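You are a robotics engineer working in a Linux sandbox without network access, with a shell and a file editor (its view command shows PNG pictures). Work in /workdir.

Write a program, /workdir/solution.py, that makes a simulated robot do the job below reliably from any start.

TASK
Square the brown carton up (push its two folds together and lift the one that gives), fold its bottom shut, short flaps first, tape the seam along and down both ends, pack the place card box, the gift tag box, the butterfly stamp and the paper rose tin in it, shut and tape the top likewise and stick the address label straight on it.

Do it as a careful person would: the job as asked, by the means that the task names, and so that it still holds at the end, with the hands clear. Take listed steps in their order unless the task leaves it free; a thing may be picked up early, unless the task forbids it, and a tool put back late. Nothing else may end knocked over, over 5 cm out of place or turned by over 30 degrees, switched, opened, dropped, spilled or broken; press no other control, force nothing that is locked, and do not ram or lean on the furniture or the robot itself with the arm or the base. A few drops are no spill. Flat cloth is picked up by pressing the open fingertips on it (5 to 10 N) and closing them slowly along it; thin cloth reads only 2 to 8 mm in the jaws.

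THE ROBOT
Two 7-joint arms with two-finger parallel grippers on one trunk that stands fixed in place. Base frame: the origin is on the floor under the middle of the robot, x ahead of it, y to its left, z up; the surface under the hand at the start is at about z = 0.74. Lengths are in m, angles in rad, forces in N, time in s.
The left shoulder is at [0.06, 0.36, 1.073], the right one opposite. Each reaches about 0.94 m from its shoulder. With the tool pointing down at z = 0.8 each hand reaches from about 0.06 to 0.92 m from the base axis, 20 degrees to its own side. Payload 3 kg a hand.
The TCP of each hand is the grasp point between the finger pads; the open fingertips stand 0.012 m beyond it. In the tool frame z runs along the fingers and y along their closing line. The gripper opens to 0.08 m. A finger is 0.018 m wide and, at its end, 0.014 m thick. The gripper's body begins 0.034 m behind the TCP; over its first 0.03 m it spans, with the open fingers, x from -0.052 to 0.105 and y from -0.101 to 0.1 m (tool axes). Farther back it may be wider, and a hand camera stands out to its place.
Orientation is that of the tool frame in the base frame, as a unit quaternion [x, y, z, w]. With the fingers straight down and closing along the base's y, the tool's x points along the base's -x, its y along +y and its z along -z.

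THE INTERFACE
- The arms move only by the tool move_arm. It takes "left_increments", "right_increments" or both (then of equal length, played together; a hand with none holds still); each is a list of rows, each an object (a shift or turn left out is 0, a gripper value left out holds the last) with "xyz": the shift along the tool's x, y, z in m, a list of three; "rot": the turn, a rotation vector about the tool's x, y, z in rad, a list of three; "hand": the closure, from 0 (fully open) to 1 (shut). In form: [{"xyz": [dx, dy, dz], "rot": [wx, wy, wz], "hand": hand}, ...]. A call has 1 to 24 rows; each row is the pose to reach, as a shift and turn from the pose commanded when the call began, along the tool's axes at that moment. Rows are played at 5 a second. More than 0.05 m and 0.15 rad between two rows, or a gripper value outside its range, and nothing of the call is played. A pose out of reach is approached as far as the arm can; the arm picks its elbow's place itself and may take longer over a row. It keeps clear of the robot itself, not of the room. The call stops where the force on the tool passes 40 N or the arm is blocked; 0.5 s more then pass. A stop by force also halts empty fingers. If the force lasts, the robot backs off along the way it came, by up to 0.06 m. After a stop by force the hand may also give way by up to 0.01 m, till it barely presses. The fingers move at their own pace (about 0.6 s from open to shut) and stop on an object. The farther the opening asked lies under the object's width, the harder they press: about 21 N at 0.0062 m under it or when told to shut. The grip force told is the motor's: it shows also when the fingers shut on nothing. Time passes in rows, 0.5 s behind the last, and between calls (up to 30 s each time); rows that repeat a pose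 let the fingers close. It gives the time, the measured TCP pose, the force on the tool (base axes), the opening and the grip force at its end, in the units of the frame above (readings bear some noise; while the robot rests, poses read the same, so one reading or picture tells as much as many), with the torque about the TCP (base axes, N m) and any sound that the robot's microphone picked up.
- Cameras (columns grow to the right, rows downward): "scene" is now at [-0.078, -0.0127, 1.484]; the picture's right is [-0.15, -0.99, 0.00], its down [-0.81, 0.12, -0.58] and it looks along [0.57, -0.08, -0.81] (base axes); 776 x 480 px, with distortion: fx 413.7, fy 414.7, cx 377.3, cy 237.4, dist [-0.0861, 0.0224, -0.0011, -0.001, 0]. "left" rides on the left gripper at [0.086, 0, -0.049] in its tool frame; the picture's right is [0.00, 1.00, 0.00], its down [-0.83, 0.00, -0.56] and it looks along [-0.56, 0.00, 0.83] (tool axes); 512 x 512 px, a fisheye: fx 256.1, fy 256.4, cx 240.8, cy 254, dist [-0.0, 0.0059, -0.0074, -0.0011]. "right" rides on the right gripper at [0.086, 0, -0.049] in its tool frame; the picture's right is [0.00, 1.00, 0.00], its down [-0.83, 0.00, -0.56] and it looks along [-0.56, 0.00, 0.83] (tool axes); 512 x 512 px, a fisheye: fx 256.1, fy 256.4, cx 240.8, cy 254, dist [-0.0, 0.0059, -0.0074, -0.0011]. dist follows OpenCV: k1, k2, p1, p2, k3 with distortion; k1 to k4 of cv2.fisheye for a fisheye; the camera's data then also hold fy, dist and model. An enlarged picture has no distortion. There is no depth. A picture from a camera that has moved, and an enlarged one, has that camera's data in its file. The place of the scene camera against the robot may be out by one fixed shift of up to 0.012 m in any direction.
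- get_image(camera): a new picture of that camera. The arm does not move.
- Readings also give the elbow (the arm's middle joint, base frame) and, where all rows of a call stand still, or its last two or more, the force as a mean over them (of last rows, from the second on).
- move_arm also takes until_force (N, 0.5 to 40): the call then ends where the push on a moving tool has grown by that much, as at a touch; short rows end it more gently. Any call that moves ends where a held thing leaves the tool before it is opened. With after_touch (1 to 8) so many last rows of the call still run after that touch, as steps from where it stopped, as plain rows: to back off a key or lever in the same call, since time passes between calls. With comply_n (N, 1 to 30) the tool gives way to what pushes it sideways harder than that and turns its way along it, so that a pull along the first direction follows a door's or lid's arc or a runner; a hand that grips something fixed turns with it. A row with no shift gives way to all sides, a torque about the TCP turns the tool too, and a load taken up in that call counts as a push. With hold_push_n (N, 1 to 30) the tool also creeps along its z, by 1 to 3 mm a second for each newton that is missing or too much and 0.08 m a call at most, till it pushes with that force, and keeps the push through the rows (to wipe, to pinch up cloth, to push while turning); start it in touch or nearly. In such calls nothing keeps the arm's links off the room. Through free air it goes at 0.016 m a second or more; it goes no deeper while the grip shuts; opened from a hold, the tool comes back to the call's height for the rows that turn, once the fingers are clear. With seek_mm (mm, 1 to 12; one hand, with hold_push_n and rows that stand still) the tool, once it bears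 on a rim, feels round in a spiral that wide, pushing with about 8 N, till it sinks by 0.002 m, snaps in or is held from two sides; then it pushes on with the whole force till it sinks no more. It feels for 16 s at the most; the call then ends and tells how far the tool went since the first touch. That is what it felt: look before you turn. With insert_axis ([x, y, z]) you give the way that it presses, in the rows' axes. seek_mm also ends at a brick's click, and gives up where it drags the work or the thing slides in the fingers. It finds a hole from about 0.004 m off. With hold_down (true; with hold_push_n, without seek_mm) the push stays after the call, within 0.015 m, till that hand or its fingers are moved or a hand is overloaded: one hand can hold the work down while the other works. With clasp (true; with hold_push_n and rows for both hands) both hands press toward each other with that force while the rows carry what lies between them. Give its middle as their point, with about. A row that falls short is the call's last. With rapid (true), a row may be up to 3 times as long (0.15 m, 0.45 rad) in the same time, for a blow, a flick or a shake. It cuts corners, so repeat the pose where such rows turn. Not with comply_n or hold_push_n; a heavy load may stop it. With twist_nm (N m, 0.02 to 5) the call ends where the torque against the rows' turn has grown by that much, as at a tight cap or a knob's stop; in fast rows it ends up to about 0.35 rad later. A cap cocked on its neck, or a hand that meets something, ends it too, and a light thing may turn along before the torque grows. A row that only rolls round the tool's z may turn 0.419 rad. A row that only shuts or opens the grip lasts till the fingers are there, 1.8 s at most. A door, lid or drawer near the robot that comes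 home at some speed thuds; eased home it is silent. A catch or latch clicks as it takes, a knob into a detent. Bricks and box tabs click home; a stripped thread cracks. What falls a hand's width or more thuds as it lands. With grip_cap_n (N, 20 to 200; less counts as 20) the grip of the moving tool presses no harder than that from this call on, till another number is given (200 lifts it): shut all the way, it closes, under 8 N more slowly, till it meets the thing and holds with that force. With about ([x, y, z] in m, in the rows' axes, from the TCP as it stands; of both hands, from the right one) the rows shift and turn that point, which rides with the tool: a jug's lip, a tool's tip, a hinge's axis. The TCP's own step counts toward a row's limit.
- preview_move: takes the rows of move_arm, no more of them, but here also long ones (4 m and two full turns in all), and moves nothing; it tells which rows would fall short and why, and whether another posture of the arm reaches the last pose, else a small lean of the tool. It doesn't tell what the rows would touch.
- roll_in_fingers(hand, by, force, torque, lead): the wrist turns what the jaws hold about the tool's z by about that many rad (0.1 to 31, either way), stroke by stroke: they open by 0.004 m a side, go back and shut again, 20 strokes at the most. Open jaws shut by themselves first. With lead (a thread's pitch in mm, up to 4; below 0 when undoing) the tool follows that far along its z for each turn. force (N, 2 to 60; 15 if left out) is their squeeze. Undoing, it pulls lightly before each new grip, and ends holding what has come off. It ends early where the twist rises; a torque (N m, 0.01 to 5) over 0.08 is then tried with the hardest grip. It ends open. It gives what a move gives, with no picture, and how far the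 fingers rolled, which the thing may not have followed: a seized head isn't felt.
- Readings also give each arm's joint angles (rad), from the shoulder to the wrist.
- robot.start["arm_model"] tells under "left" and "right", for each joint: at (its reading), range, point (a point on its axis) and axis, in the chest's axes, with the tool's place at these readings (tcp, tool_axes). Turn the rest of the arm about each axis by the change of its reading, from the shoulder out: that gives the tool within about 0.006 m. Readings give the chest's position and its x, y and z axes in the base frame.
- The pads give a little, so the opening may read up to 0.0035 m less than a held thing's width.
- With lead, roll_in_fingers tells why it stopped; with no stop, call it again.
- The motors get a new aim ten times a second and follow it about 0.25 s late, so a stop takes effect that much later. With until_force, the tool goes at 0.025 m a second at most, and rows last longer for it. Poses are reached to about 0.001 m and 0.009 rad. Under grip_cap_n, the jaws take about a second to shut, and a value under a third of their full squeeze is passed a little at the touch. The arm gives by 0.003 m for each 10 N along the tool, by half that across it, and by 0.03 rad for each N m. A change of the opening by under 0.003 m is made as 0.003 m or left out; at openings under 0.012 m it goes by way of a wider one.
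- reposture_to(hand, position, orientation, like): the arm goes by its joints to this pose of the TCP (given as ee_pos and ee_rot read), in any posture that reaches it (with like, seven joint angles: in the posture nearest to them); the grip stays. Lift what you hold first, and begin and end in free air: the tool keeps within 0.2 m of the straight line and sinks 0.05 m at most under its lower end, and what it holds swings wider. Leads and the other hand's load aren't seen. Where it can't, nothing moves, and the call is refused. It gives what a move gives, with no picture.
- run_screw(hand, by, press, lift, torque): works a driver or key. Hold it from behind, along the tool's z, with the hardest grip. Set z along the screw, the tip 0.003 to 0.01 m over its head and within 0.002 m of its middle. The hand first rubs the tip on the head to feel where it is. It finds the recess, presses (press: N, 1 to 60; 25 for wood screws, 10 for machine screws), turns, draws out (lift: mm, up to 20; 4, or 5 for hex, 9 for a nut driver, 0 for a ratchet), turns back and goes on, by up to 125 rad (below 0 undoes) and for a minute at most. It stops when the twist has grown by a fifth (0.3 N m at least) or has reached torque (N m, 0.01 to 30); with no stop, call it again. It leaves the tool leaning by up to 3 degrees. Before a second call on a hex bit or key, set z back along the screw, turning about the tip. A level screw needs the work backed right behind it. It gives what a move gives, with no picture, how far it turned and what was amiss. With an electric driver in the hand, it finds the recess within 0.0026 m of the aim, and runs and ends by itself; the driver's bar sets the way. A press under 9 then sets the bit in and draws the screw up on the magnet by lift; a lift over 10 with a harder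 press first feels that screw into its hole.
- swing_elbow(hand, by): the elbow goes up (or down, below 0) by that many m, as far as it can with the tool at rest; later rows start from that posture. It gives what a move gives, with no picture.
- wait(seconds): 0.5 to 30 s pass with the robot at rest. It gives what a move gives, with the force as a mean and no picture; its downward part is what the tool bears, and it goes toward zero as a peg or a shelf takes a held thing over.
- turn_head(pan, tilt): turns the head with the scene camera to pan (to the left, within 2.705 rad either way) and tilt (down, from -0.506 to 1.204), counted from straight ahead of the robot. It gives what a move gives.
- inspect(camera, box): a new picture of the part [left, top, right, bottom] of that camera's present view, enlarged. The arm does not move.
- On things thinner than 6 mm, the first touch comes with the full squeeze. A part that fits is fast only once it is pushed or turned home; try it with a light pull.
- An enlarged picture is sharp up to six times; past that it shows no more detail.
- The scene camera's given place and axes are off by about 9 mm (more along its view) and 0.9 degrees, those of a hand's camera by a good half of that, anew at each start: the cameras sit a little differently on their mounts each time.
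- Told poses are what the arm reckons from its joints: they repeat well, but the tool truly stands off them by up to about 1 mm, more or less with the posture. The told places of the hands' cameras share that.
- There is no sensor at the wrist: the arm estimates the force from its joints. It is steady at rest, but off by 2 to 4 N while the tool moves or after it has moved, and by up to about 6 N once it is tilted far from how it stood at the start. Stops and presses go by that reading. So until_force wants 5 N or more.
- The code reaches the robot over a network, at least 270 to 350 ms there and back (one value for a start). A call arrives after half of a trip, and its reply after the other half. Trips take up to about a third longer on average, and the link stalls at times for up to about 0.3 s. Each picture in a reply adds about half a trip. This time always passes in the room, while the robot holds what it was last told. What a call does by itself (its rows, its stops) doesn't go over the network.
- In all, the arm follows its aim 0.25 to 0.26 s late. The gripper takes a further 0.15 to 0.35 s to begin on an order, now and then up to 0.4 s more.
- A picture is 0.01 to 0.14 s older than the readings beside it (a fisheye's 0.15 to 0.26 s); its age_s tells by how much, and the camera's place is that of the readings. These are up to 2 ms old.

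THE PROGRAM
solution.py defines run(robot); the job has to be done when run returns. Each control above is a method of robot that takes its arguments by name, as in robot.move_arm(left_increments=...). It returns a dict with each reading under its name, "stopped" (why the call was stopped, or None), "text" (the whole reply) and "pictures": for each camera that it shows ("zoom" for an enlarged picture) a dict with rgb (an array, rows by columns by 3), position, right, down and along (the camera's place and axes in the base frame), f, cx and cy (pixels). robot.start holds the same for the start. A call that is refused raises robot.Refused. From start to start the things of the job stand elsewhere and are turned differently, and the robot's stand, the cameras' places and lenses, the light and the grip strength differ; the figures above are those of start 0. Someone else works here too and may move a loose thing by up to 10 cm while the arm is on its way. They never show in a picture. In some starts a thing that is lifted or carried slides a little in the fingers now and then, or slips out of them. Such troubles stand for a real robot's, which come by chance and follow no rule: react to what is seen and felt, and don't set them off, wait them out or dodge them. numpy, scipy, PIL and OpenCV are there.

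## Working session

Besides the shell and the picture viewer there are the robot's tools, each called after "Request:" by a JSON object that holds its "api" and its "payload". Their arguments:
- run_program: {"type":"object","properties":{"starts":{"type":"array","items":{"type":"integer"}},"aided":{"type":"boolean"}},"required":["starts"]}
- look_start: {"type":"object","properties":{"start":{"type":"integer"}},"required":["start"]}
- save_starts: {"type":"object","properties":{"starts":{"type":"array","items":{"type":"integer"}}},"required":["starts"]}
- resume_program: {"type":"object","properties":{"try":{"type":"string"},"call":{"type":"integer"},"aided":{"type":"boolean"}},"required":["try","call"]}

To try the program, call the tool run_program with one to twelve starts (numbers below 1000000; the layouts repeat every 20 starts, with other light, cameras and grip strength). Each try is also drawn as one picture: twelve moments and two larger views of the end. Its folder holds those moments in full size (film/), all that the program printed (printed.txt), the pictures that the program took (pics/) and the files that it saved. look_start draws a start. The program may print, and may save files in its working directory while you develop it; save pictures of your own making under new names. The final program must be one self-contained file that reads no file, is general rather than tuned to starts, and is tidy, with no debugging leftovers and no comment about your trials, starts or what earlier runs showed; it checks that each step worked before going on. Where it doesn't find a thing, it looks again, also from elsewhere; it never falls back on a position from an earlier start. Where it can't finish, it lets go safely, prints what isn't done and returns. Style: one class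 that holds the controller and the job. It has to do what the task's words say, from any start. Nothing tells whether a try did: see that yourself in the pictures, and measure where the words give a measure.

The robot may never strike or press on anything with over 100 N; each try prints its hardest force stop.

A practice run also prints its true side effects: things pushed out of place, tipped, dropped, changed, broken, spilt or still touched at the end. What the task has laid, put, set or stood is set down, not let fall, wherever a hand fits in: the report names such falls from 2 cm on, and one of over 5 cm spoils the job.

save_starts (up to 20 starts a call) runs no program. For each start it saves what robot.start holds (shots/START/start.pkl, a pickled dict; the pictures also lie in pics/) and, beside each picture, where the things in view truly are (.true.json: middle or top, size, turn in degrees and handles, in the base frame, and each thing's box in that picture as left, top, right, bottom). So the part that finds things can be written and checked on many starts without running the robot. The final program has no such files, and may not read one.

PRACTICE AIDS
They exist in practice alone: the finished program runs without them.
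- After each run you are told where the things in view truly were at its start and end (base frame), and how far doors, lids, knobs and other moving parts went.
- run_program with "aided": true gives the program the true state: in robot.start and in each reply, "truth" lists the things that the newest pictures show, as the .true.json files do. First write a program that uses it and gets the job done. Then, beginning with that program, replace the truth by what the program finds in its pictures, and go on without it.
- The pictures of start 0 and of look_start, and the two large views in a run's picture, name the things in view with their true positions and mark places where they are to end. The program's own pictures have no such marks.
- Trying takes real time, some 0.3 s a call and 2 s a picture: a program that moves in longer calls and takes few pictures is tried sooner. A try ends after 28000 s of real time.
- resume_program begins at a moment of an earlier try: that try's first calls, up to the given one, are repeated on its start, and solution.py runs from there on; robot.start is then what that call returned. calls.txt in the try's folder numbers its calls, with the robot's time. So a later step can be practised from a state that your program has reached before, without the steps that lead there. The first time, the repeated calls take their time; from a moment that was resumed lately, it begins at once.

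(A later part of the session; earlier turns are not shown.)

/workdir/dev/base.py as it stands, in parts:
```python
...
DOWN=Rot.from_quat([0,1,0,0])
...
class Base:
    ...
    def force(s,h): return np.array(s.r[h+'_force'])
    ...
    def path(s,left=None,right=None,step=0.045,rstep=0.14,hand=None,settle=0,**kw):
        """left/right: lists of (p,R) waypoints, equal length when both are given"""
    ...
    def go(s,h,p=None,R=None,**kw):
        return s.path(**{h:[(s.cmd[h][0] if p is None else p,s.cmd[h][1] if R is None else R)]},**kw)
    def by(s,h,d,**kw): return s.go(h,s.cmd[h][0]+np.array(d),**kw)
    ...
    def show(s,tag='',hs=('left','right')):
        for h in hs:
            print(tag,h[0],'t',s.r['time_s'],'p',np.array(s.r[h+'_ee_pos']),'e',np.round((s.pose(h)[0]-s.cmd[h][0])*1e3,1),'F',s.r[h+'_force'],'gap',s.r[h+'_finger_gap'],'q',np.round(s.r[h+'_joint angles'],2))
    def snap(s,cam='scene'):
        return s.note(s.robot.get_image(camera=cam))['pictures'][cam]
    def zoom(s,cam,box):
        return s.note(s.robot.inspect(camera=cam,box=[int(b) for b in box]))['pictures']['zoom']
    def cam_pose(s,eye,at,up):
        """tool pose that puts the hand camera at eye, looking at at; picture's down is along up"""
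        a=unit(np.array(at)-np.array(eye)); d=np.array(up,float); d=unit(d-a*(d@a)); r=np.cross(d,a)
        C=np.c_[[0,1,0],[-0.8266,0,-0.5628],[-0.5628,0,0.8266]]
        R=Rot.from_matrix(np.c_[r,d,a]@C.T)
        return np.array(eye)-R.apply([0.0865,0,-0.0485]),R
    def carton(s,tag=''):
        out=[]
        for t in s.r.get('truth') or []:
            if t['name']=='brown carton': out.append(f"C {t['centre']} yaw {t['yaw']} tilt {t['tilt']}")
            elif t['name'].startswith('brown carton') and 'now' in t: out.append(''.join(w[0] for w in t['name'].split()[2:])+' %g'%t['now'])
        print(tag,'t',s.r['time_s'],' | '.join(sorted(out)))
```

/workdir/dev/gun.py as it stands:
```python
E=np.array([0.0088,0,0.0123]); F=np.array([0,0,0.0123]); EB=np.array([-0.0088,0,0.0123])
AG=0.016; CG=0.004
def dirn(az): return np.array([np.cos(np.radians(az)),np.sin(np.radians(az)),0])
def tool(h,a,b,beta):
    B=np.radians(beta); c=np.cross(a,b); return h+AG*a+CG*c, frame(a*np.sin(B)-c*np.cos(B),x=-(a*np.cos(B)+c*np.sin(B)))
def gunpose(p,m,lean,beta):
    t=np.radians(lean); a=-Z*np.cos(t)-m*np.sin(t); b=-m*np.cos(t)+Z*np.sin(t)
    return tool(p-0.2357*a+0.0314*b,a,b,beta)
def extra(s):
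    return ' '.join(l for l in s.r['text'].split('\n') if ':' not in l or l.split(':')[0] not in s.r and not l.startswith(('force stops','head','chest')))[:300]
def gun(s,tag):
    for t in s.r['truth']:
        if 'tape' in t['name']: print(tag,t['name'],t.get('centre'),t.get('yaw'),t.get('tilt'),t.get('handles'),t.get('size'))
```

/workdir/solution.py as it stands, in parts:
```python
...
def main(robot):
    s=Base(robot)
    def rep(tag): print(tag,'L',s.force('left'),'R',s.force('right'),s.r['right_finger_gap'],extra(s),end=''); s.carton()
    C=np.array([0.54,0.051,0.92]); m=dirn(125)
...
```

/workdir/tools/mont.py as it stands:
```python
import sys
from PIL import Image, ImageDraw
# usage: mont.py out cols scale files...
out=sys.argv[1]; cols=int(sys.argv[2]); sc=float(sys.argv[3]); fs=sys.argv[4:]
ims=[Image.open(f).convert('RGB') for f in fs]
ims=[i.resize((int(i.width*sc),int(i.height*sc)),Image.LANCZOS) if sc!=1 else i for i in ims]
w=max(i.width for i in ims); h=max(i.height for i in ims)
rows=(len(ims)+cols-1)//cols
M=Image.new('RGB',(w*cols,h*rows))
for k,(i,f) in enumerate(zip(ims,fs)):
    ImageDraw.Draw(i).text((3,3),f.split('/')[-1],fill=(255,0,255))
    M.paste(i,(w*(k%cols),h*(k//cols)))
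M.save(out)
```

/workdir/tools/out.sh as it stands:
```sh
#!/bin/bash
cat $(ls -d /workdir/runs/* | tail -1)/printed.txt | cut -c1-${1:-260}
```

Request:
{"api": "resume_program", "payload": {"try": "033_start7", "call": 131, "aided": true}}

```text
start 7: the program ran to its end; ended at 252 s after 28 calls; force stops 0; side effects: carton back bottom is still touched; carton front bottom is still touched; oc gun is still touched; picture: runs/036_start7/film.png
truly, at the start (base frame, m): brown carton middle [0.51, 0.07, 0.742], turned -90.0 degrees; place card box middle [0.523, 0.368, 0.762], turned 101.0 degrees; brown carton inside top [0.465, 0.07, 0.818], turned -90.0 degrees; gift tag box middle [0.502, 0.46, 0.76], turned 101.0 degrees; butterfly stamp middle [0.653, 0.393, 0.759], turned 106.0 degrees; paper rose tin middle [0.635, 0.486, 0.762], turned 101.0 degrees; address label middle [0.544, -0.435, 0.815], turned -90.0 degrees; carton leaflet middle [0.83, -0.02, 0.873], turned -90.0 degrees; brown carton back top flap middle [0.599, -0.08, 0.751], turned to 0.0 degrees (shut 90.0, open 0.0); brown carton back wall middle [0.51, -0.08, 0.751], turned to 178.0 degrees (shut 90.0, open 0.0); red parcel tape gun middle [0.53, -0.29, 0.769], turned 0.0 degrees; order board middle [0.575, 0.426, 0.743], turned 101.0 degrees; brown carton front top flap middle [0.599, 0.07, 0.742], turned to 0.0 degrees (shut 90.0, open 0.0); brown carton back bottom flap middle [0.421, -0.08, 0.751], turned to 0.0 degrees (shut 90.0, open 0.0); brown carton left top flap middle [0.595, 0.105, 0.748], turned to 0.0 degrees (shut 90.0, open 0.0); brown carton left bottom flap middle [0.425, 0.105, 0.748], turned to 0.0 degrees (shut 90.0, open 0.0)
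truly, at the end (base frame, m): brown carton middle [0.478, 0.007, 0.866], turned -55.0 degrees; place card box middle [0.523, 0.368, 0.762], turned 101.0 degrees; brown carton inside top [0.541, 0.051, 0.911], turned -55.0 degrees; gift tag box middle [0.502, 0.46, 0.76], turned 101.0 degrees; butterfly stamp middle [0.653, 0.393, 0.759], turned 106.0 degrees; paper rose tin middle [0.635, 0.486, 0.762], turned 101.0 degrees; address label middle [0.544, -0.435, 0.815], turned -90.0 degrees; brown carton left bottom flap middle [0.498, 0.111, 0.91], turned to 95.3 degrees (shut 90.0, open 0.0); brown carton left wall middle [0.476, 0.142, 0.866], turned to 89.8 degrees (shut 90.0, open 0.0); brown carton back bottom flap middle [0.572, 0.073, 0.917], turned to 90.6 degrees (shut 90.0, open 0.0); brown carton front bottom flap middle [0.509, 0.029, 0.917], turned to 90.7 degrees (shut 90.0, open 0.0); red parcel tape gun middle [0.601, -0.032, 1.076], turned -46.0 degrees; brown carton back wall middle [0.604, 0.095, 0.866], turned to 90.2 degrees (shut 90.0, open 0.0); brown carton right bottom flap middle [0.583, -0.009, 0.91], turned to 95.0 degrees (shut 90.0, open 0.0); brown carton left top flap middle [0.476, 0.142, 0.781], turned to -0.0 degrees (shut 90.0, open 0.0); brown carton front top flap middle [0.478, 0.007, 0.778], turned to 0.3 degrees (shut 90.0, open 0.0)
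truly, parts that move: brown carton back top flap turns from 90 (shut) to 0 (open) degrees: 0 at the start, 0 to 0 on the way, 0 at the end; brown carton back wall turns from 90 (shut) to 0 (open) degrees: 178 at the start, 90.2 to 178 on the way, 90.2 at the end; brown carton front top flap turns from 90 (shut) to 0 (open) degrees: 0 at the start, 0 to 0.6 on the way, 0.3 at the end; brown carton back bottom flap turns from 90 (shut) to 0 (open) degrees: 0 at the start, 0 to 90.6 on the way, 90.6 at the end; brown carton left top flap turns from 90 (shut) to 0 (open) degrees: 0 at the start, 0 to 0 on the way, -0 at the end; brown carton left bottom flap turns from 90 (shut) to 0 (open) degrees: 0 at the start, 0 to 95.3 on the way, 95.3 at the end; brown carton left wall turns from 90 (shut) to 0 (open) degrees: 89.8 at the start, 89.8 to 89.8 on the way, 89.8 at the end; brown carton front bottom flap turns from 90 (shut) to 0 (open) degrees: 44.2 at the start, 44.2 to 90.7 on the way, 90.7 at the end
 L [-2.5  1.5 20.3] R [ 3.7 -2.8 -4.4] 0.022  t 235.8 C [0.478, 0.007, 0.866] yaw -55.0 tilt 90 | bbf 90.6 | bw 90.2 | fbf 90.6 | ftf 0 | lbf 95.3 | ltf -0 | lw 89.8 | rbf 94.7
(-0.12, -0.05, 0) L [-4.   2.7 22.2] R [ 3.5 -1.7 -6.2] 0.022  t 237.9 C [0.478, 0.007, 0.866] yaw -55.0 tilt 90 | bbf 90.6 | bw 90.2 | fbf 90.6 | ftf 0 | lbf 95.3 | ltf -0 | lw 89.8 | rbf 94.7
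(-0.12, -0.03, 0) L [-3.8  2.5 21.4] R [ 3.4 -2.3 -5.9] 0.022  t 239.6 C [0.478, 0.007, 0.866] yaw -55.0 tilt 90 | bbf 90.6 | bw 90.2 | fbf 90.6 | ftf 0 | lbf 95.3 | ltf -0 | lw 89.8 | rbf 94.7
(-0.12, -0.01, 0) L [-2.7  2.6 21.3] R [ 2.6 -2.4 -5.5] 0.022  t 241.2 C [0.478, 0.007, 0.866] yaw -55.0 tilt 90 | bbf 90.6 | bw 90.2 | fbf 90.6 | ftf 0 | lbf 95.3 | ltf -0 | lw 89.8 | rbf 94.7
(-0.12, 0.0, 0) L [-2.7  1.5 20.6] R [ 2.  -1.5 -3.4] 0.022  t 242.4 C [0.478, 0.007, 0.866] yaw -55.0 tilt 90 | bbf 90.6 | bw 90.2 | fbf 90.6 | ftf 0 | lbf 95.3 | ltf -0 | lw 89.8 | rbf 94.7
(-0.117, 0.007, 0) L [-2.1  2.  20.1] R [-0.3  0.3 -6. ] 0.022  t 244.8 C [0.478, 0.007, 0.866] yaw -55.0 tilt 90 | bbf 90.6 | bw 90.2 | fbf 90.6 | ftf 0.1 | lbf 95.3 | ltf -0 | lw 89.8 | rbf 94.8
(-0.11, 0.0085, 0) L [-1.8  1.8 19.9] R [-0.3  0.5 -3. ] 0.022  t 246.2 C [0.478, 0.007, 0.866] yaw -55.0 tilt 90 | bbf 90.6 | bw 90.2 | fbf 90.6 | ftf 0.1 | lbf 95.3 | ltf -0 | lw 89.8 | rbf 94.8
(-0.09, 0.0085, 3) L [-2.2  1.7 20.1] R [1.  0.6 3.1] 0.022  t 248.4 C [0.478, 0.007, 0.866] yaw -55.0 tilt 90 | bbf 90.6 | bw 90.2 | fbf 90.7 | ftf 0.1 | lbf 95.3 | ltf -0 | lw 89.8 | rbf 94.9
(-0.07, 0.0085, 6) L [-2.1  1.2 18.8] R [ 1.8 -0.1  3.6] 0.022  t 250.6 C [0.478, 0.007, 0.866] yaw -55.0 tilt 90 | bbf 90.6 | bw 90.2 | fbf 90.7 | ftf 0.3 | lbf 95.3 | ltf -0 | lw 89.8 | rbf 95
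 l t 250.6 p [0.5021 0.1086 0.932 ] e [2.3 0.3 5. ] F [-2.1, 1.2, 18.8] gap 0.0553 q [-1.46 -0.09  2.    2.5   0.49  0.4  -0.84]
 r t 250.6 p [ 0.5818 -0.0156  1.1522] e [ 0.2 -0.2  1.9] F [1.8, -0.1, 3.6] gap 0.022 q [ 1.95 -0.32 -1.35  2.19 -0.95  0.35 -2.52]
 red parcel tape gun [0.601, -0.032, 1.076] -46.0 91 [[0.584, -0.012, 1.167]] [0.307, 0.125, 0.058]
['brown carton', 'place card box', 'brown carton inside', 'gift tag box', 'butterfly stamp', 'paper rose tin', 'address label', 'brown carton left bottom flap', 'brown carton left wall', 'brown carton back bottom flap', 'brown carton front bottom flap', 'red parcel tape gun', 'brown carton back wall', 'brown carton right bottom flap', 'brown carton left top flap', 'brown carton front top flap']
taken
```

```bash
cd /workdir; tools/out.sh 200 | head -20; ls runs/036_start7/pics; cd runs/036_start7/pics; python ../../../tools/mont.py /tmp/m.png 3 0.8 $(ls *zoom.png) $(ls *right.png | tail -3)
```

```text
 l t 221.5 p [0.5003 0.2502 1.1001] e [ 0.1  0.4 -0.1] F [2.4, -0.1, -0.8] gap 0.0403 q [-2.07  0.43  2.4   2.31 -0.31  1.16  0.49]
 r t 221.5 p [ 0.682  -0.1574  1.1706] e [ 1.1 -0.2  0.9] F [0.4, 0.5, -5.0] gap 0.022 q [ 1.94 -0.65 -1.5   2.05 -0.85  0.48 -2.92]
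up red parcel tape gun [0.695, -0.168, 1.092] 78.0 90 [[0.685, -0.155, 1.185]] [0.307, 0.125, 0.058]
hold L [-2.7  3.  21.2] R [ 0.5  0.6 -5.5] 0.022  t 229.0 C [0.478, 0.007, 0.866] yaw -55.0 tilt 90 | bbf 90.5 | bw 90.2 | fbf 90.5 | ftf -0 | lbf 95.3 | ltf -0 | lw 89.8 | rbf 92.7
 l t 229.0 p [0.5024 0.1091 0.9322] e [2.6 0.8 5.2] F [-2.7, 3.0, 21.2] gap 0.0553 q [-1.42 -0.11  1.96  2.49  0.52  0.41 -0.86]
 r t 229.0 p [ 0.6812 -0.1575  1.1702] e [ 0.3 -0.3  0.5] F [0.5, 0.6, -5.5] gap 0.022 q [ 1.93 -0.65 -1.5   2.06 -0.86  0.47 -2.92]
(-0.14, -0.06, 0) L [-3.3  2.2 21.3] R [ 2.5 -0.4 -6.4] 0.022  t 230.4 C [0.478, 0.007, 0.866] yaw -55.0 tilt 90 | bbf 90.6 | bw 90.2 | fbf 90.6 | ftf 0 | lbf 95.3 | ltf -0 | lw 89.8 | rbf 94.3
near red parcel tape gun [0.649, -0.102, 1.003] 53.0 91 [[0.639, -0.089, 1.097]] [0.307, 0.125, 0.058]
(-0.127, -0.06, 0) L [-3.3  2.3 21. ] R [ 2.3 -1.2 -5.9] 0.022  t 232.6 C [0.478, 0.007, 0.866] yaw -55.0 tilt 90 | bbf 90.6 | bw 90.2 | fbf 90.6 | ftf 0 | lbf 95.3 | ltf -0 | lw 89.8 | rbf 94.7
(-0.124, -0.06, 0) L [-3.   2.6 21.1] R [ 3.1 -1.9 -5.6] 0.022  t 233.6 C [0.478, 0.007, 0.866] yaw -55.0 tilt 90 | bbf 90.6 | bw 90.2 | fbf 90.6 | ftf 0 | lbf 95.3 | ltf -0 | lw 89.8 | rbf 94.7
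(-0.122, -0.06, 0) L [-2.4  2.3 21.1] R [ 3.5 -1.9 -5. ] 0.022  t 234.8 C [0.478, 0.007, 0.866] yaw -55.0 tilt 90 | bbf 90.6 | bw 90.2 | fbf 90.6 | ftf 0 | lbf 95.3 | ltf -0 | lw 89.8 | rbf 94.7
(-0.12, -0.06, 0) L [-2.5  1.5 20.3] R [ 3.7 -2.8 -4.4] 0.022  t 235.8 C [0.478, 0.007, 0.866] yaw -55.0 tilt 90 | bbf 90.6 | bw 90.2 | fbf 90.6 | ftf 0 | lbf 95.3 | ltf -0 | lw 89.8 | rbf 94.7
(-0.12, -0.05, 0) L [-4.   2.7 22.2] R [ 3.5 -1.7 -6.2] 0.022  t 237.9 C [0.478, 0.007, 0.866] yaw -55.0 tilt 90 | bbf 90.6 | bw 90.2 | fbf 90.6 | ftf 0 | lbf 95.3 | ltf -0 | lw 89.8 | rbf 94.7
(-0.12, -0.03, 0) L [-3.8  2.5 21.4] R [ 3.4 -2.3 -5.9] 0.022  t 239.6 C [0.478, 0.007, 0.866] yaw -55.0 tilt 90 | bbf 90.6 | bw 90.2 | fbf 90.6 | ftf 0 | lbf 95.3 | ltf -0 | lw 89.8 | rbf 94.7
(-0.12, -0.01, 0) L [-2.7  2.6 21.3] R [ 2.6 -2.4 -5.5] 0.022  t 241.2 C [0.478, 0.007, 0.866] yaw -55.0 tilt 90 | bbf 90.6 | bw 90.2 | fbf 90.6 | ftf 0 | lbf 95.3 | ltf -0 | lw 89.8 | rbf 94.7
(-0.12, 0.0, 0) L [-2.7  1.5 20.6] R [ 2.  -1.5 -3.4] 0.022  t 242.4 C [0.478, 0.007, 0.866] yaw -55.0 tilt 90 | bbf 90.6 | bw 90.2 | fbf 90.6 | ftf 0 | lbf 95.3 | ltf -0 | lw 89.8 | rbf 94.7
(-0.117, 0.007, 0) L [-2.1  2.  20.1] R [-0.3  0.3 -6. ] 0.022  t 244.8 C [0.478, 0.007, 0.866] yaw -55.0 tilt 90 | bbf 90.6 | bw 90.2 | fbf 90.6 | ftf 0.1 | lbf 95.3 | ltf -0 | lw 89.8 | rbf 94.8
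(-0.11, 0.0085, 0) L [-1.8  1.8 19.9] R [-0.3  0.5 -3. ] 0.022  t 246.2 C [0.478, 0.007, 0.866] yaw -55.0 tilt 90 | bbf 90.6 | bw 90.2 | fbf 90.6 | ftf 0.1 | lbf 95.3 | ltf -0 | lw 89.8 | rbf 94.8
(-0.09, 0.0085, 3) L [-2.2  1.7 20.1] R [1.  0.6 3.1] 0.022  t 248.4 C [0.478, 0.007, 0.866] yaw -55.0 tilt 90 | bbf 90.6 | bw 90.2 | fbf 90.7 | ftf 0.1 | lbf 95.3 | ltf -0 | lw 89.8 | rbf 94.9
(-0.07, 0.0085, 6) L [-2.1  1.2 18.8] R [ 1.8 -0.1  3.6] 0.022  t 250.6 C [0.478, 0.007, 0.866] yaw -55.0 tilt 90 | bbf 90.6 | bw 90.2 | fbf 90.7 | ftf 0.3 | lbf 95.3 | ltf -0 | lw 89.8 | rbf 95
171_right.json
171_right.png
176_scene.json
176_scene.png
182_scene.json
182_scene.png
187_zoom.json
187_zoom.png
188_right.json
188_right.png
193_zoom.json
193_zoom.png
194_right.json
194_right.png
200_zoom.json
200_zoom.png
201_right.json
201_right.png
```

View /tmp/m.png

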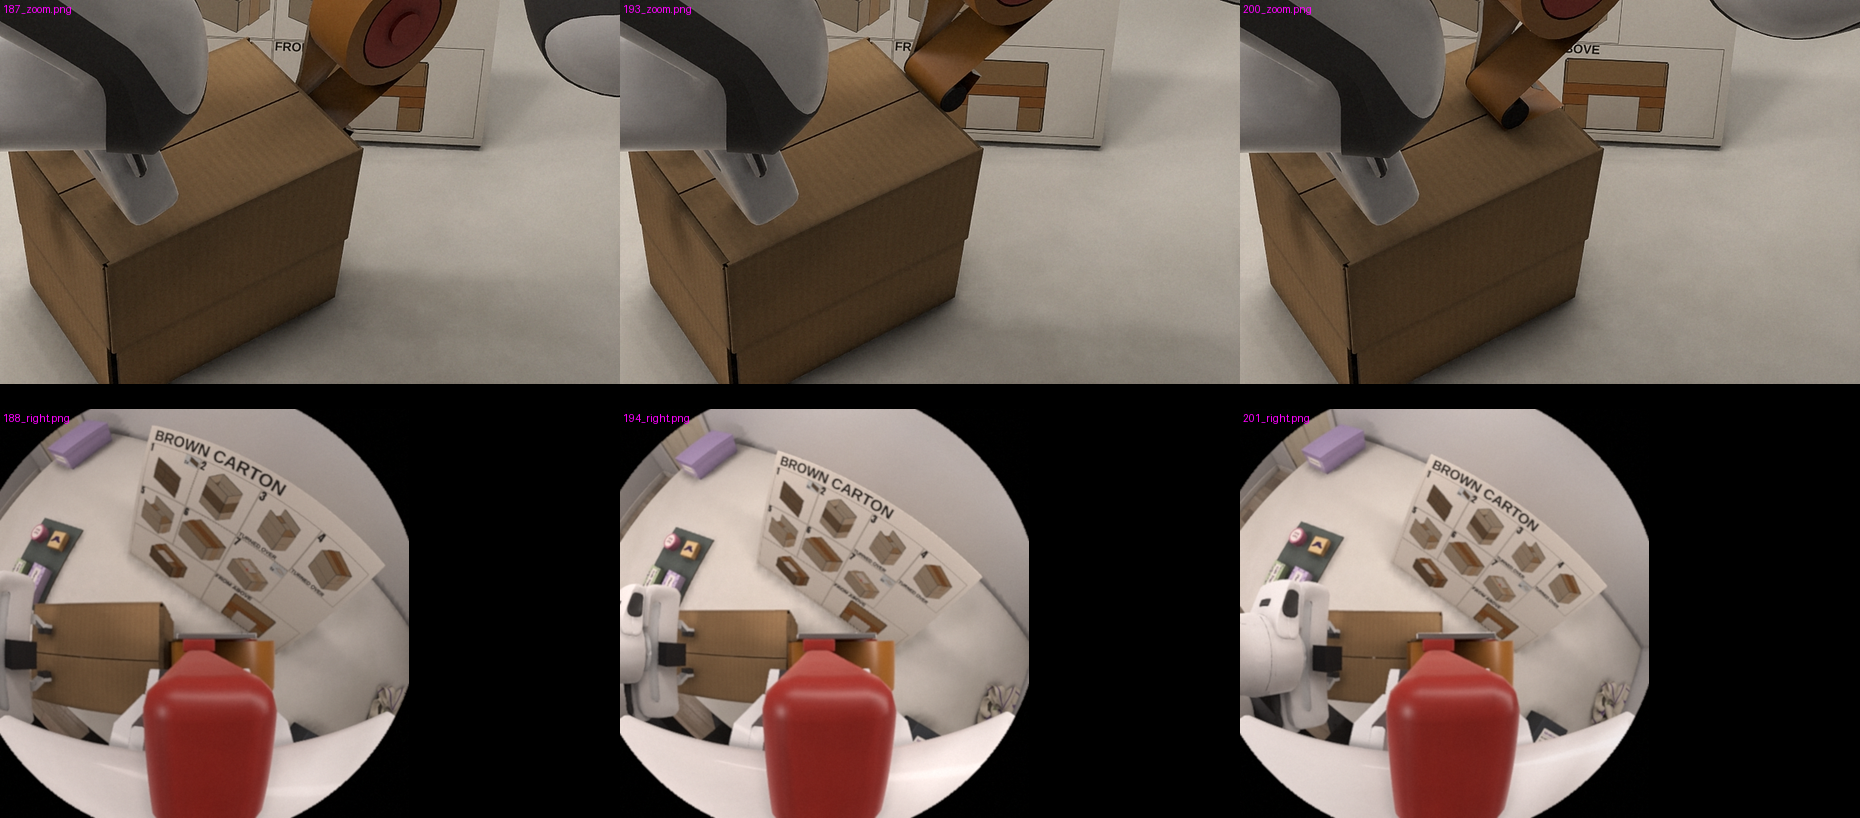

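```bash
cd /workdir/runs/036_start7/pics; python -c "
from PIL import Image
a=Image.open('200_zoom.png'); print(a.size)
b=Image.open('193_zoom.png')
M=Image.new('RGB',(1500,750))
M.paste(a.crop((230,0,480,250)).resize((750,750),Image.LANCZOS),(750,0))
M.paste(b.crop((280,0,530,250)).resize((750,750),Image.LANCZOS),(0,0))
M.save('/tmp/m.png')"
```

```text
(776, 481)
```

View /tmp/m.png

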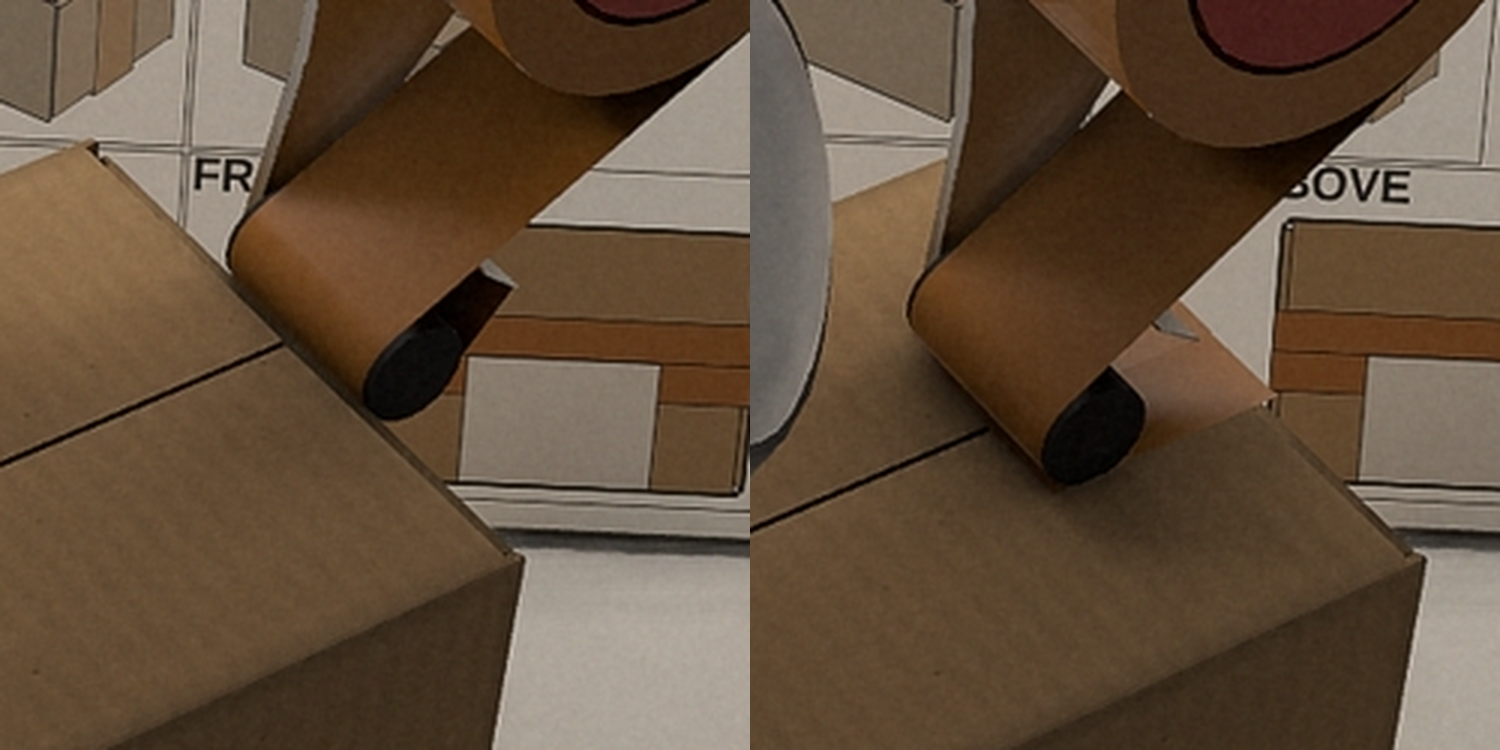

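```bash
cd /workdir; tail -2 runs/036_start7/calls.txt
cat > dev/e20.py <<'EOF'
def main(robot):
    s=Base(robot)
    def rep(tag): print(tag,'L',s.force('left'),'R',s.force('right'),s.r['right_finger_gap'],extra(s),end=''); s.carton()
    C=np.array([0.54,0.051,0.92]); m=dirn(125); c=np.cross(Z,m)
    def G(d,z,l,**k): s.path(right=[gunpose(C+m*d+Z*z,m,l,46)],**k); rep((d,z,l))
    s.cmd['right']=gunpose(C-m*0.07+Z*0.0085,m,6,46)
    G(-0.055,0.0085,3,step=0.005)
    s.by('left',m*0.02+Z*0.03,step=0.01); rep('off')
    s.by('left',m*0.15+Z*0.03); s.go('left',[0.55,0.5,1.05],DOWN); s.snap()
    G(0.0,0.0085,10,step=0.01); G(0.05,0.0085,20,step=0.01); G(0.1,0.0085,35,step=0.01); s.snap(); s.show()
    G(0.113,0.0085,42,step=0.004); G(0.121,0.005,46,step=0.003); G(0.124,-0.002,48,step=0.003); s.snap(); s.show()
    G(0.124,-0.02,50,step=0.005); G(0.124,-0.04,50,step=0.005); G(0.124,-0.06,50,step=0.005); s.snap(); s.show()
    s.zoom('scene',[240,150,440,320])
EOF
cat dev/base.py dev/gun.py dev/e20.py > solution.py
```

```text
158 250.9 s inspect
159 251.3 s get_image
```

Request:
{"api": "resume_program", "payload": {"try": "036_start7", "call": 159, "aided": true}}

```text
start 7: the program ran to its end; ended at 281 s after 18 calls; force stops 0; side effects: oc gun is still touched; picture: runs/037_start7/film.png
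truly, at the start (base frame, m): brown carton middle [0.51, 0.07, 0.742], turned -90.0 degrees; place card box middle [0.523, 0.368, 0.762], turned 101.0 degrees; brown carton inside top [0.465, 0.07, 0.818], turned -90.0 degrees; gift tag box middle [0.502, 0.46, 0.76], turned 101.0 degrees; butterfly stamp middle [0.653, 0.393, 0.759], turned 106.0 degrees; paper rose tin middle [0.635, 0.486, 0.762], turned 101.0 degrees; address label middle [0.544, -0.435, 0.815], turned -90.0 degrees; carton leaflet middle [0.83, -0.02, 0.873], turned -90.0 degrees; brown carton back top flap middle [0.599, -0.08, 0.751], turned to 0.0 degrees (shut 90.0, open 0.0); brown carton back wall middle [0.51, -0.08, 0.751], turned to 178.0 degrees (shut 90.0, open 0.0); red parcel tape gun middle [0.53, -0.29, 0.769], turned 0.0 degrees; order board middle [0.575, 0.426, 0.743], turned 101.0 degrees; brown carton front top flap middle [0.599, 0.07, 0.742], turned to 0.0 degrees (shut 90.0, open 0.0); brown carton back bottom flap middle [0.421, -0.08, 0.751], turned to 0.0 degrees (shut 90.0, open 0.0); brown carton left top flap middle [0.595, 0.105, 0.748], turned to 0.0 degrees (shut 90.0, open 0.0); brown carton left bottom flap middle [0.425, 0.105, 0.748], turned to 0.0 degrees (shut 90.0, open 0.0)
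truly, at the end (base frame, m): brown carton middle [0.478, 0.006, 0.866], turned -55.0 degrees; place card box middle [0.523, 0.368, 0.762], turned 101.0 degrees; brown carton inside top [0.541, 0.05, 0.911], turned -55.0 degrees; gift tag box middle [0.502, 0.46, 0.76], turned 101.0 degrees; butterfly stamp middle [0.653, 0.393, 0.759], turned 106.0 degrees; paper rose tin middle [0.635, 0.486, 0.762], turned 101.0 degrees; address label middle [0.544, -0.435, 0.815], turned -90.0 degrees; red parcel tape gun middle [0.425, 0.217, 0.99], turned -54.0 degrees; brown carton left wall middle [0.476, 0.142, 0.866], turned to 89.8 degrees (shut 90.0, open 0.0); brown carton left bottom flap middle [0.498, 0.11, 0.91], turned to 95.3 degrees (shut 90.0, open 0.0); brown carton left top flap middle [0.476, 0.142, 0.782], turned to -0.0 degrees (shut 90.0, open 0.0); brown carton front bottom flap middle [0.509, 0.028, 0.917], turned to 90.6 degrees (shut 90.0, open 0.0); brown carton back bottom flap middle [0.572, 0.072, 0.917], turned to 90.5 degrees (shut 90.0, open 0.0); order board middle [0.575, 0.426, 0.743], turned 101.0 degrees; brown carton back wall middle [0.603, 0.095, 0.866], turned to 90.2 degrees (shut 90.0, open 0.0); brown carton right bottom flap middle [0.583, -0.01, 0.91], turned to 94.9 degrees (shut 90.0, open 0.0)
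truly, parts that move: brown carton back top flap turns from 90 (shut) to 0 (open) degrees: 0 at the start, 0 to 0 on the way, 0 at the end; brown carton back wall turns from 90 (shut) to 0 (open) degrees: 178 at the start, 90.2 to 178 on the way, 90.2 at the end; brown carton front top flap turns from 90 (shut) to 0 (open) degrees: 0 at the start, 0 to 0.6 on the way, 0.5 at the end; brown carton back bottom flap turns from 90 (shut) to 0 (open) degrees: 0 at the start, 0 to 90.6 on the way, 90.5 at the end; brown carton left top flap turns from 90 (shut) to 0 (open) degrees: 0 at the start, 0 to 0 on the way, -0 at the end; brown carton left bottom flap turns from 90 (shut) to 0 (open) degrees: 0 at the start, 0 to 95.3 on the way, 95.3 at the end; brown carton left wall turns from 90 (shut) to 0 (open) degrees: 89.8 at the start, 89.8 to 89.8 on the way, 89.8 at the end; brown carton front bottom flap turns from 90 (shut) to 0 (open) degrees: 44.2 at the start, 44.2 to 90.7 on the way, 90.6 at the end
5.3 | ltf -0 | lw 89.8 | rbf 95
(0.0, 0.0085, 10) L [-1.5 -3.4 -1.2] R [ 1.4 -0.5  2.1] 0.022  t 261.3 C [0.477, 0.007, 0.866] yaw -55.0 tilt 90 | bbf 90.6 | bw 90.2 | fbf 90.7 | lbf 95.3 | lw 89.8 | rbf 95 | rw 89.8
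(0.05, 0.0085, 20) L [-1.7 -3.3 -0.9] R [2.2 0.6 1.3] 0.022  t 263.9 C [0.477, 0.007, 0.866] yaw -55.0 tilt 90 | bbf 90.6 | bw 90.2 | fbf 90.7 | lbf 95.3 | lw 89.8 | rbf 95 | rw 89.8
(0.1, 0.0085, 35) L [-1.7 -2.6 -1.1] R [ 1.1 -0.6 -1.4] 0.022  t 266.9 C [0.477, 0.007, 0.866] yaw -55.0 tilt 90 | bbf 90.6 | bw 90.2 | fbf 90.6 | lbf 95.3 | ltf -0 | lw 89.8 | rbf 95
 l t 266.9 p [0.549  0.5006 1.0447] e [-1.   0.6 -5.3] F [-1.7, -2.6, -1.1] gap 0.0563 q [-2.22  0.22  1.98  2.24 -0.24  1.01 -0.1 ]
 r t 266.9 p [0.4218 0.2122 1.1279] e [-0.  -0.6  1.4] F [1.1, -0.6, -1.4] gap 0.022 q [ 2.05  0.32 -1.01  1.9  -0.85  0.74 -2.32]
(0.113, 0.0085, 42) L [-1.7 -2.8 -1.6] R [ 1.5 -0.1 -6.1] 0.022  t 270.2 C [0.478, 0.006, 0.866] yaw -55.0 tilt 90 | bbf 90.5 | bw 90.2 | fbf 90.6 | lbf 95.3 | ltf -0 | lw 89.8 | rbf 94.9
(0.121, 0.005, 46) L [-1.2 -2.8 -1.6] R [ 1.6 -0.9 -5.8] 0.022  t 272.8 C [0.478, 0.006, 0.866] yaw -55.0 tilt 90 | bbf 90.5 | bw 90.2 | fbf 90.6 | lbf 95.3 | ltf -0 | lw 89.8 | rbf 94.9
(0.124, -0.002, 48) L [-1.2 -2.8 -1.5] R [ 1.4 -0.7 -5.9] 0.022  t 274.6 C [0.478, 0.006, 0.866] yaw -55.0 tilt 90 | bbf 90.5 | bw 90.2 | fbf 90.6 | lbf 95.3 | ltf -0 | lw 89.8 | rbf 94.9
 l t 274.6 p [0.549  0.5007 1.0447] e [-1.   0.7 -5.3] F [-1.2, -2.8, -1.5] gap 0.0563 q [-2.22  0.22  1.98  2.24 -0.24  1.01 -0.1 ]
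 r t 274.6 p [0.3835 0.2673 1.0906] e [-0.5  0.5  2.3] F [1.4, -0.7, -5.9] gap 0.022 q [ 2.03  0.56 -0.92  1.72 -0.78  0.88 -2.37]
(0.124, -0.02, 50) L [-0.9 -3.1 -0.6] R [ 1.8 -1.  -6.8] 0.022  t 276.9 C [0.478, 0.006, 0.866] yaw -55.0 tilt 90 | bbf 90.5 | bw 90.2 | fbf 90.6 | lbf 95.3 | ltf -0 | lw 89.8 | rbf 94.9
(0.124, -0.04, 50) L [-0.9 -3.  -0.6] R [ 1.6 -0.5 -6.7] 0.022  t 278.5 C [0.478, 0.006, 0.866] yaw -55.0 tilt 90 | bbf 90.5 | bw 90.2 | fbf 90.6 | lbf 95.3 | ltf -0 | lw 89.8 | rbf 94.9
(0.124, -0.06, 50) L [-1.3 -2.3 -1. ] R [ 1.4 -0.2 -7. ] 0.022  t 280.1 C [0.478, 0.006, 0.866] yaw -55.0 tilt 90 | bbf 90.5 | bw 90.2 | fbf 90.6 | lbf 95.3 | ltf -0 | lw 89.8 | rbf 94.9
 l t 280.1 p [0.549  0.5007 1.0447] e [-1.   0.7 -5.3] F [-1.3, -2.3, -1.0] gap 0.0563 q [-2.22  0.22  1.98  2.24 -0.24  1.01 -0.1 ]
 r t 280.1 p [0.3804 0.2719 1.0276] e [-0.2  0.3  2.3] F [1.4, -0.2, -7.0] gap 0.022 q [ 2.01  0.68 -0.89  1.73 -0.78  0.83 -2.3 ]
```

```bash
cd /workdir; tools/out.sh 200 | head -3; cd runs/037_start7/pics; ls; python ../../../tools/mont.py /tmp/m.png 2 1 $(ls *scene.png | tail -4 | sed -n '1p;3p;4p') $(ls *zoom.png | tail -1); tail -1 ../calls.txt
```

```text
(-0.055, 0.0085, 3) L [-2.2  1.5 19. ] R [1.1 0.6 1.8] 0.022  t 252.5 C [0.478, 0.007, 0.866] yaw -55.0 tilt 90 | bbf 90.6 | bw 90.2 | fbf 90.7 | ftf 0.3 | lbf 95.3 | ltf -0 | lw 89.8 | rbf 95
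off L [ 0.3 -1.9 -3.2] R [1.1 0.8 2.3] 0.022  t 254.1 C [0.477, 0.007, 0.866] yaw -55.0 tilt 90 | bbf 90.6 | bw 90.2 | fbf 90.7 | ftf 0.5 | lbf 95.3 | ltf -0 | lw 89.8 | rbf 95
(0.0, 0.0085, 10) L [-1.5 -3.4 -1.2] R [ 1.4 -0.5  2.1] 0.022  t 261.3 C [0.477, 0.007, 0.866] yaw -55.0 tilt 90 | bbf 90.6 | bw 90.2 | fbf 90.7 | lbf 95.3 | lw 89.8 | rbf 95 | rw 89.8
203_right.json
203_right.png
208_scene.json
208_scene.png
212_scene.json
212_scene.png
216_scene.json
216_scene.png
220_scene.json
220_scene.png
221_zoom.json
221_zoom.png
177 280.9 s inspect
```

View /tmp/m.png

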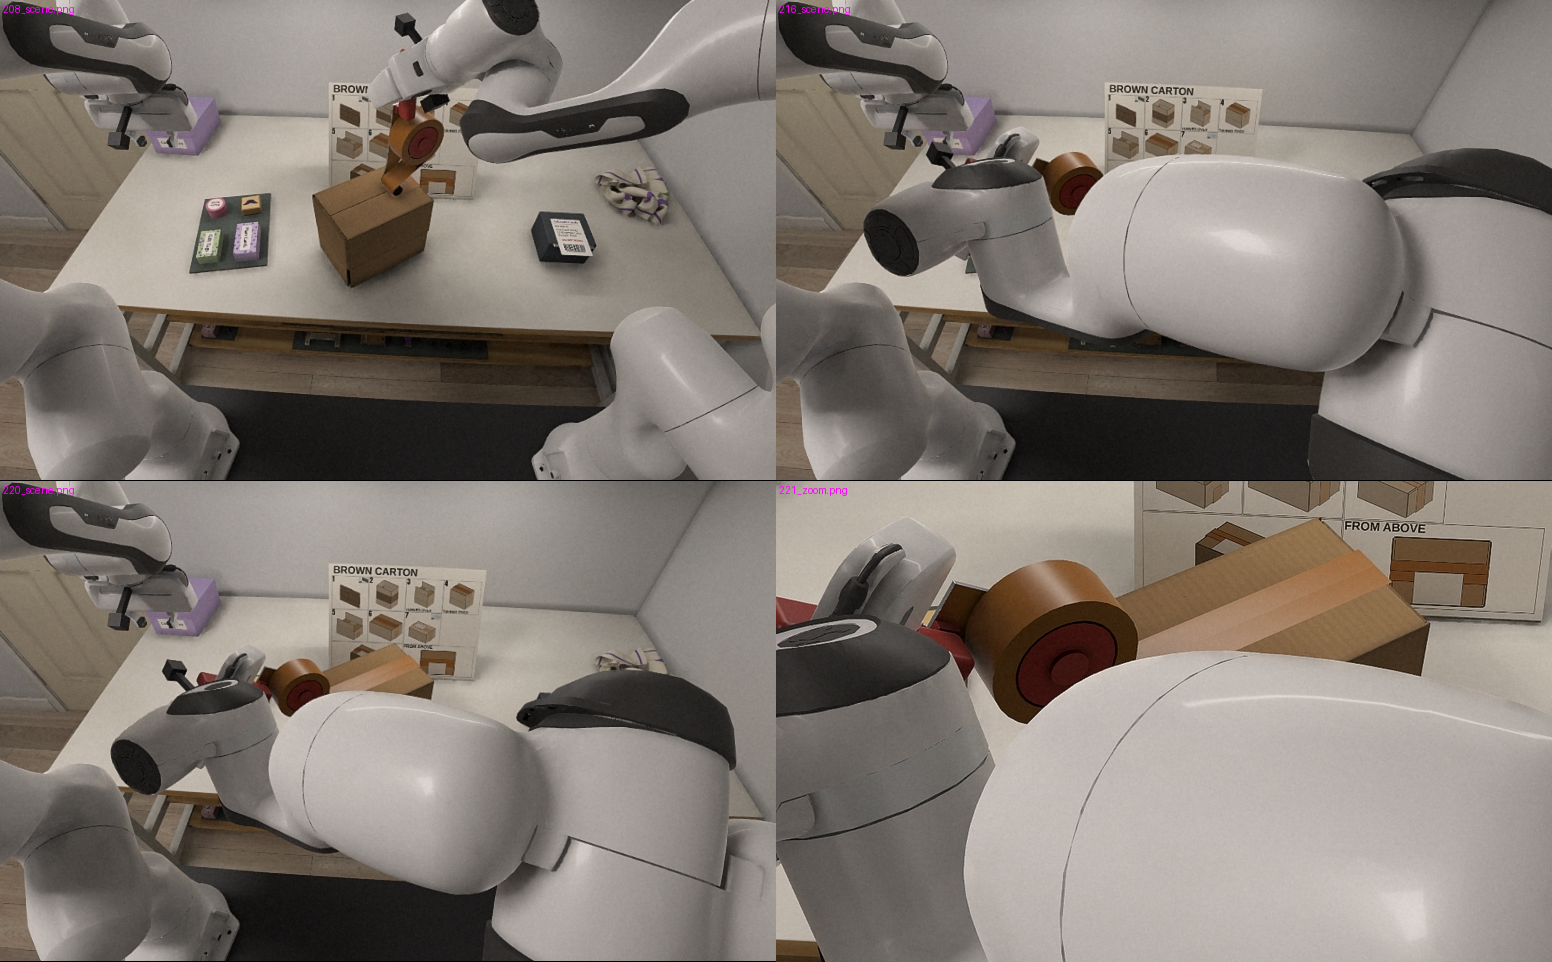

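```bash
cd /workdir; cat > dev/e21.py <<'EOF'
def main(robot):
    s=Base(robot)
    def rep(tag): print(tag,'L',s.force('left'),'R',s.force('right'),s.r['right_finger_gap'],extra(s),end=''); s.carton()
    C=np.array([0.54,0.051,0.92]); m=dirn(125); c=np.cross(Z,m)
    def G(d,z,l,**k): s.path(right=[gunpose(C+m*d+Z*z,m,l,46)],**k); rep((d,z,l))
    s.cmd['right']=gunpose(C+m*0.124-Z*0.06,m,50,46)
    at=C+m*0.12-Z*0.04
    eye=at+dirn(48)*0.24+Z*0.03
    P=s.cam_pose(eye,at-Z*0.04,Z); print(P[0],P[1].as_matrix())
    s.go('left',[0.62,0.45,1.05],P[1],hand=0); s.go('left',P[0]); s.show()
    def look():
        s.zoom('left',[150,210,330,390])
    s.snap('left'); look()
    G(0.122,-0.06,50,step=0.002); G(0.120,-0.06,50,step=0.002); look()
    for l in (42,36,30,24,18,12):
        G(0.124+max(0,0.0247*np.sin(np.radians(90-26-l))-0.011)*0,-0.06,l,step=0.02); look()
EOF
cat dev/base.py dev/gun.py dev/e21.py > solution.py
```

```text
(no output)
```

Request:
{"api": "resume_program", "payload": {"try": "037_start7", "call": 177, "aided": true}}

```text
start 7: the program ran to its end; ended at 301 s after 19 calls; force stops 0; side effects: oc gun is still touched; picture: runs/038_start7/film.png
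truly, at the start (base frame, m): brown carton middle [0.51, 0.07, 0.742], turned -90.0 degrees; place card box middle [0.523, 0.368, 0.762], turned 101.0 degrees; brown carton inside top [0.465, 0.07, 0.818], turned -90.0 degrees; gift tag box middle [0.502, 0.46, 0.76], turned 101.0 degrees; butterfly stamp middle [0.653, 0.393, 0.759], turned 106.0 degrees; paper rose tin middle [0.635, 0.486, 0.762], turned 101.0 degrees; address label middle [0.544, -0.435, 0.815], turned -90.0 degrees; carton leaflet middle [0.83, -0.02, 0.873], turned -90.0 degrees; brown carton back top flap middle [0.599, -0.08, 0.751], turned to 0.0 degrees (shut 90.0, open 0.0); brown carton back wall middle [0.51, -0.08, 0.751], turned to 178.0 degrees (shut 90.0, open 0.0); red parcel tape gun middle [0.53, -0.29, 0.769], turned 0.0 degrees; order board middle [0.575, 0.426, 0.743], turned 101.0 degrees; brown carton front top flap middle [0.599, 0.07, 0.742], turned to 0.0 degrees (shut 90.0, open 0.0); brown carton back bottom flap middle [0.421, -0.08, 0.751], turned to 0.0 degrees (shut 90.0, open 0.0); brown carton left top flap middle [0.595, 0.105, 0.748], turned to 0.0 degrees (shut 90.0, open 0.0); brown carton left bottom flap middle [0.425, 0.105, 0.748], turned to 0.0 degrees (shut 90.0, open 0.0)
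truly, at the end (base frame, m): brown carton middle [0.498, -0.022, 0.866], turned -53.0 degrees; place card box middle [0.523, 0.368, 0.762], turned 101.0 degrees; brown carton inside top [0.56, 0.024, 0.911], turned -53.0 degrees; gift tag box middle [0.502, 0.46, 0.76], turned 101.0 degrees; butterfly stamp middle [0.653, 0.393, 0.759], turned 106.0 degrees; paper rose tin middle [0.635, 0.486, 0.762], turned 101.0 degrees; address label middle [0.544, -0.435, 0.815], turned -90.0 degrees; red parcel tape gun middle [0.48, 0.139, 1.01], turned -50.0 degrees; brown carton left wall middle [0.493, 0.114, 0.866], turned to 89.8 degrees (shut 90.0, open 0.0); brown carton left bottom flap middle [0.516, 0.083, 0.91], turned to 95.1 degrees (shut 90.0, open 0.0); brown carton back wall middle [0.622, 0.07, 0.866], turned to 90.2 degrees (shut 90.0, open 0.0); brown carton back bottom flap middle [0.591, 0.047, 0.917], turned to 90.5 degrees (shut 90.0, open 0.0); brown carton left top flap middle [0.493, 0.114, 0.782], turned to -0.0 degrees (shut 90.0, open 0.0); brown carton front bottom flap middle [0.529, 0.001, 0.917], turned to 90.6 degrees (shut 90.0, open 0.0); brown carton back top flap middle [0.621, 0.069, 0.778], turned to 1.1 degrees (shut 90.0, open 0.0); order board middle [0.575, 0.426, 0.743], turned 101.0 degrees
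truly, parts that move: brown carton back top flap turns from 90 (shut) to 0 (open) degrees: 0 at the start, 0 to 1.1 on the way, 1.1 at the end; brown carton back wall turns from 90 (shut) to 0 (open) degrees: 178 at the start, 90.2 to 178 on the way, 90.2 at the end; brown carton front top flap turns from 90 (shut) to 0 (open) degrees: 0 at the start, 0 to 0.5 on the way, 0.5 at the end; brown carton back bottom flap turns from 90 (shut) to 0 (open) degrees: 0 at the start, 0 to 90.6 on the way, 90.5 at the end; brown carton left top flap turns from 90 (shut) to 0 (open) degrees: 0 at the start, 0 to 0 on the way, -0 at the end; brown carton left bottom flap turns from 90 (shut) to 0 (open) degrees: 0 at the start, 0 to 95.3 on the way, 95.1 at the end; brown carton left wall turns from 90 (shut) to 0 (open) degrees: 89.8 at the start, 89.8 to 89.8 on the way, 89.8 at the end; brown carton front bottom flap turns from 90 (shut) to 0 (open) degrees: 90.7 at the start, 90.6 to 90.7 on the way, 90.6 at the end
[0.5665 0.2551 0.9276] [[ 0.5164  0.7431 -0.4255]
 [ 0.5735 -0.6691 -0.4726]
 [-0.6359  0.     -0.7717]]
   OFF left 0.023 0.616 [-2.855, -0.332, 2.438, 1.761, 0.571, 1.6, -2.231]
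 l t 287.1 p [0.5658 0.255  0.9276] e [-0.7 -0.1  0. ] F [1.0, -1.0, -1.2] gap 0.0801 q [-2.6  -0.26  2.63  2.15  0.73  1.13 -2.09]
 r t 287.1 p [0.3806 0.2722 1.0278] e [-0.   0.6  2.5] F [1.3, -0.4, -6.5] gap 0.022 q [ 2.01  0.68 -0.89  1.73 -0.78  0.84 -2.3 ]
(0.122, -0.06, 50) L [ 0.6 -1.1 -1.6] R [ 1.3 -0.3 -6.1] 0.022  t 289.1 C [0.478, 0.006, 0.866] yaw -55.0 tilt 90 | bbf 90.5 | btf 1.1 | bw 90.2 | fbf 90.6 | lbf 95.3 | ltf -0 | lw 89.8
(0.12, -0.06, 50) L [ 0.7 -1.1 -1.6] R [ 1.  -0.1 -6.6] 0.022  t 290.1 C [0.48, 0.004, 0.866] yaw -55.0 tilt 90 | bbf 90.5 | btf 1.1 | bw 90.2 | fbf 90.6 | lbf 95.2 | ltf -0 | lw 89.8
(0.124, -0.06, 42) L [ 0.6 -0.8 -1.5] R [ 1.9  0.9 -6. ] 0.022  t 291.8 C [0.48, 0.004, 0.866] yaw -55.0 tilt 90 | bbf 90.5 | btf 1.1 | bw 90.2 | fbf 90.6 | lbf 95.2 | ltf -0 | lw 89.8
(np.float64(0.124), -0.06, 36) L [ 0.6 -0.9 -1.5] R [ 0.9  0.6 -5.8] 0.022  t 293.5 C [0.48, 0.004, 0.866] yaw -55.0 tilt 90 | bbf 90.5 | btf 1.1 | bw 90.2 | fbf 90.6 | lbf 95.2 | ltf -0 | lw 89.8
(np.float64(0.124), -0.06, 30) L [ 0.6 -0.8 -1.5] R [ 0.5  2.1 -6.3] 0.022  t 295.2 C [0.483, -0.001, 0.866] yaw -54.0 tilt 90 | bbf 90.5 | btf 1.1 | bw 90.2 | fbf 90.6 | lbf 95.2 | ltf -0 | lw 89.8
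(np.float64(0.124), -0.06, 24) L [ 0.7 -0.9 -1.6] R [ 0.3  0.8 -6.3] 0.022  t 296.9 C [0.486, -0.006, 0.866] yaw -54.0 tilt 90 | bbf 90.5 | btf 1.1 | bw 90.2 | fbf 90.6 | lbf 95.1 | ltf -0 | lw 89.8
(np.float64(0.124), -0.06, 18) L [ 0.6 -0.8 -1.9] R [ 0.2  1.5 -6.5] 0.022  t 298.6 C [0.492, -0.014, 0.866] yaw -54.0 tilt 90 | bbf 90.5 | btf 1.1 | bw 90.2 | fbf 90.6 | lbf 95.1 | ltf -0 | lw 89.8
(np.float64(0.124), -0.06, 12) L [ 1.  -0.4 -2. ] R [ 0.2  1.8 -4.9] 0.022  t 300.2 C [0.498, -0.022, 0.866] yaw -53.0 tilt 90 | bbf 90.5 | btf 1.1 | bw 90.2 | fbf 90.6 | lbf 95.1 | ltf -0 | lw 89.8
```

```bash
cd /workdir; cd runs/038_start7/pics; ls | tr '\n' ' '; python ../../../tools/mont.py /tmp/m.png 3 1 $(ls *left.png | tail -1) $(ls *zoom.png | tail -8)
```

```text
224_zoom.json 224_zoom.png 228_left.json 228_left.png 229_zoom.json 229_zoom.png 232_zoom.json 232_zoom.png 234_zoom.json 234_zoom.png 236_zoom.json 236_zoom.png 238_zoom.json 238_zoom.png 240_zoom.json 240_zoom.png 242_zoom.json 242_zoom.png 245_zoom.json 245_zoom.png 
```

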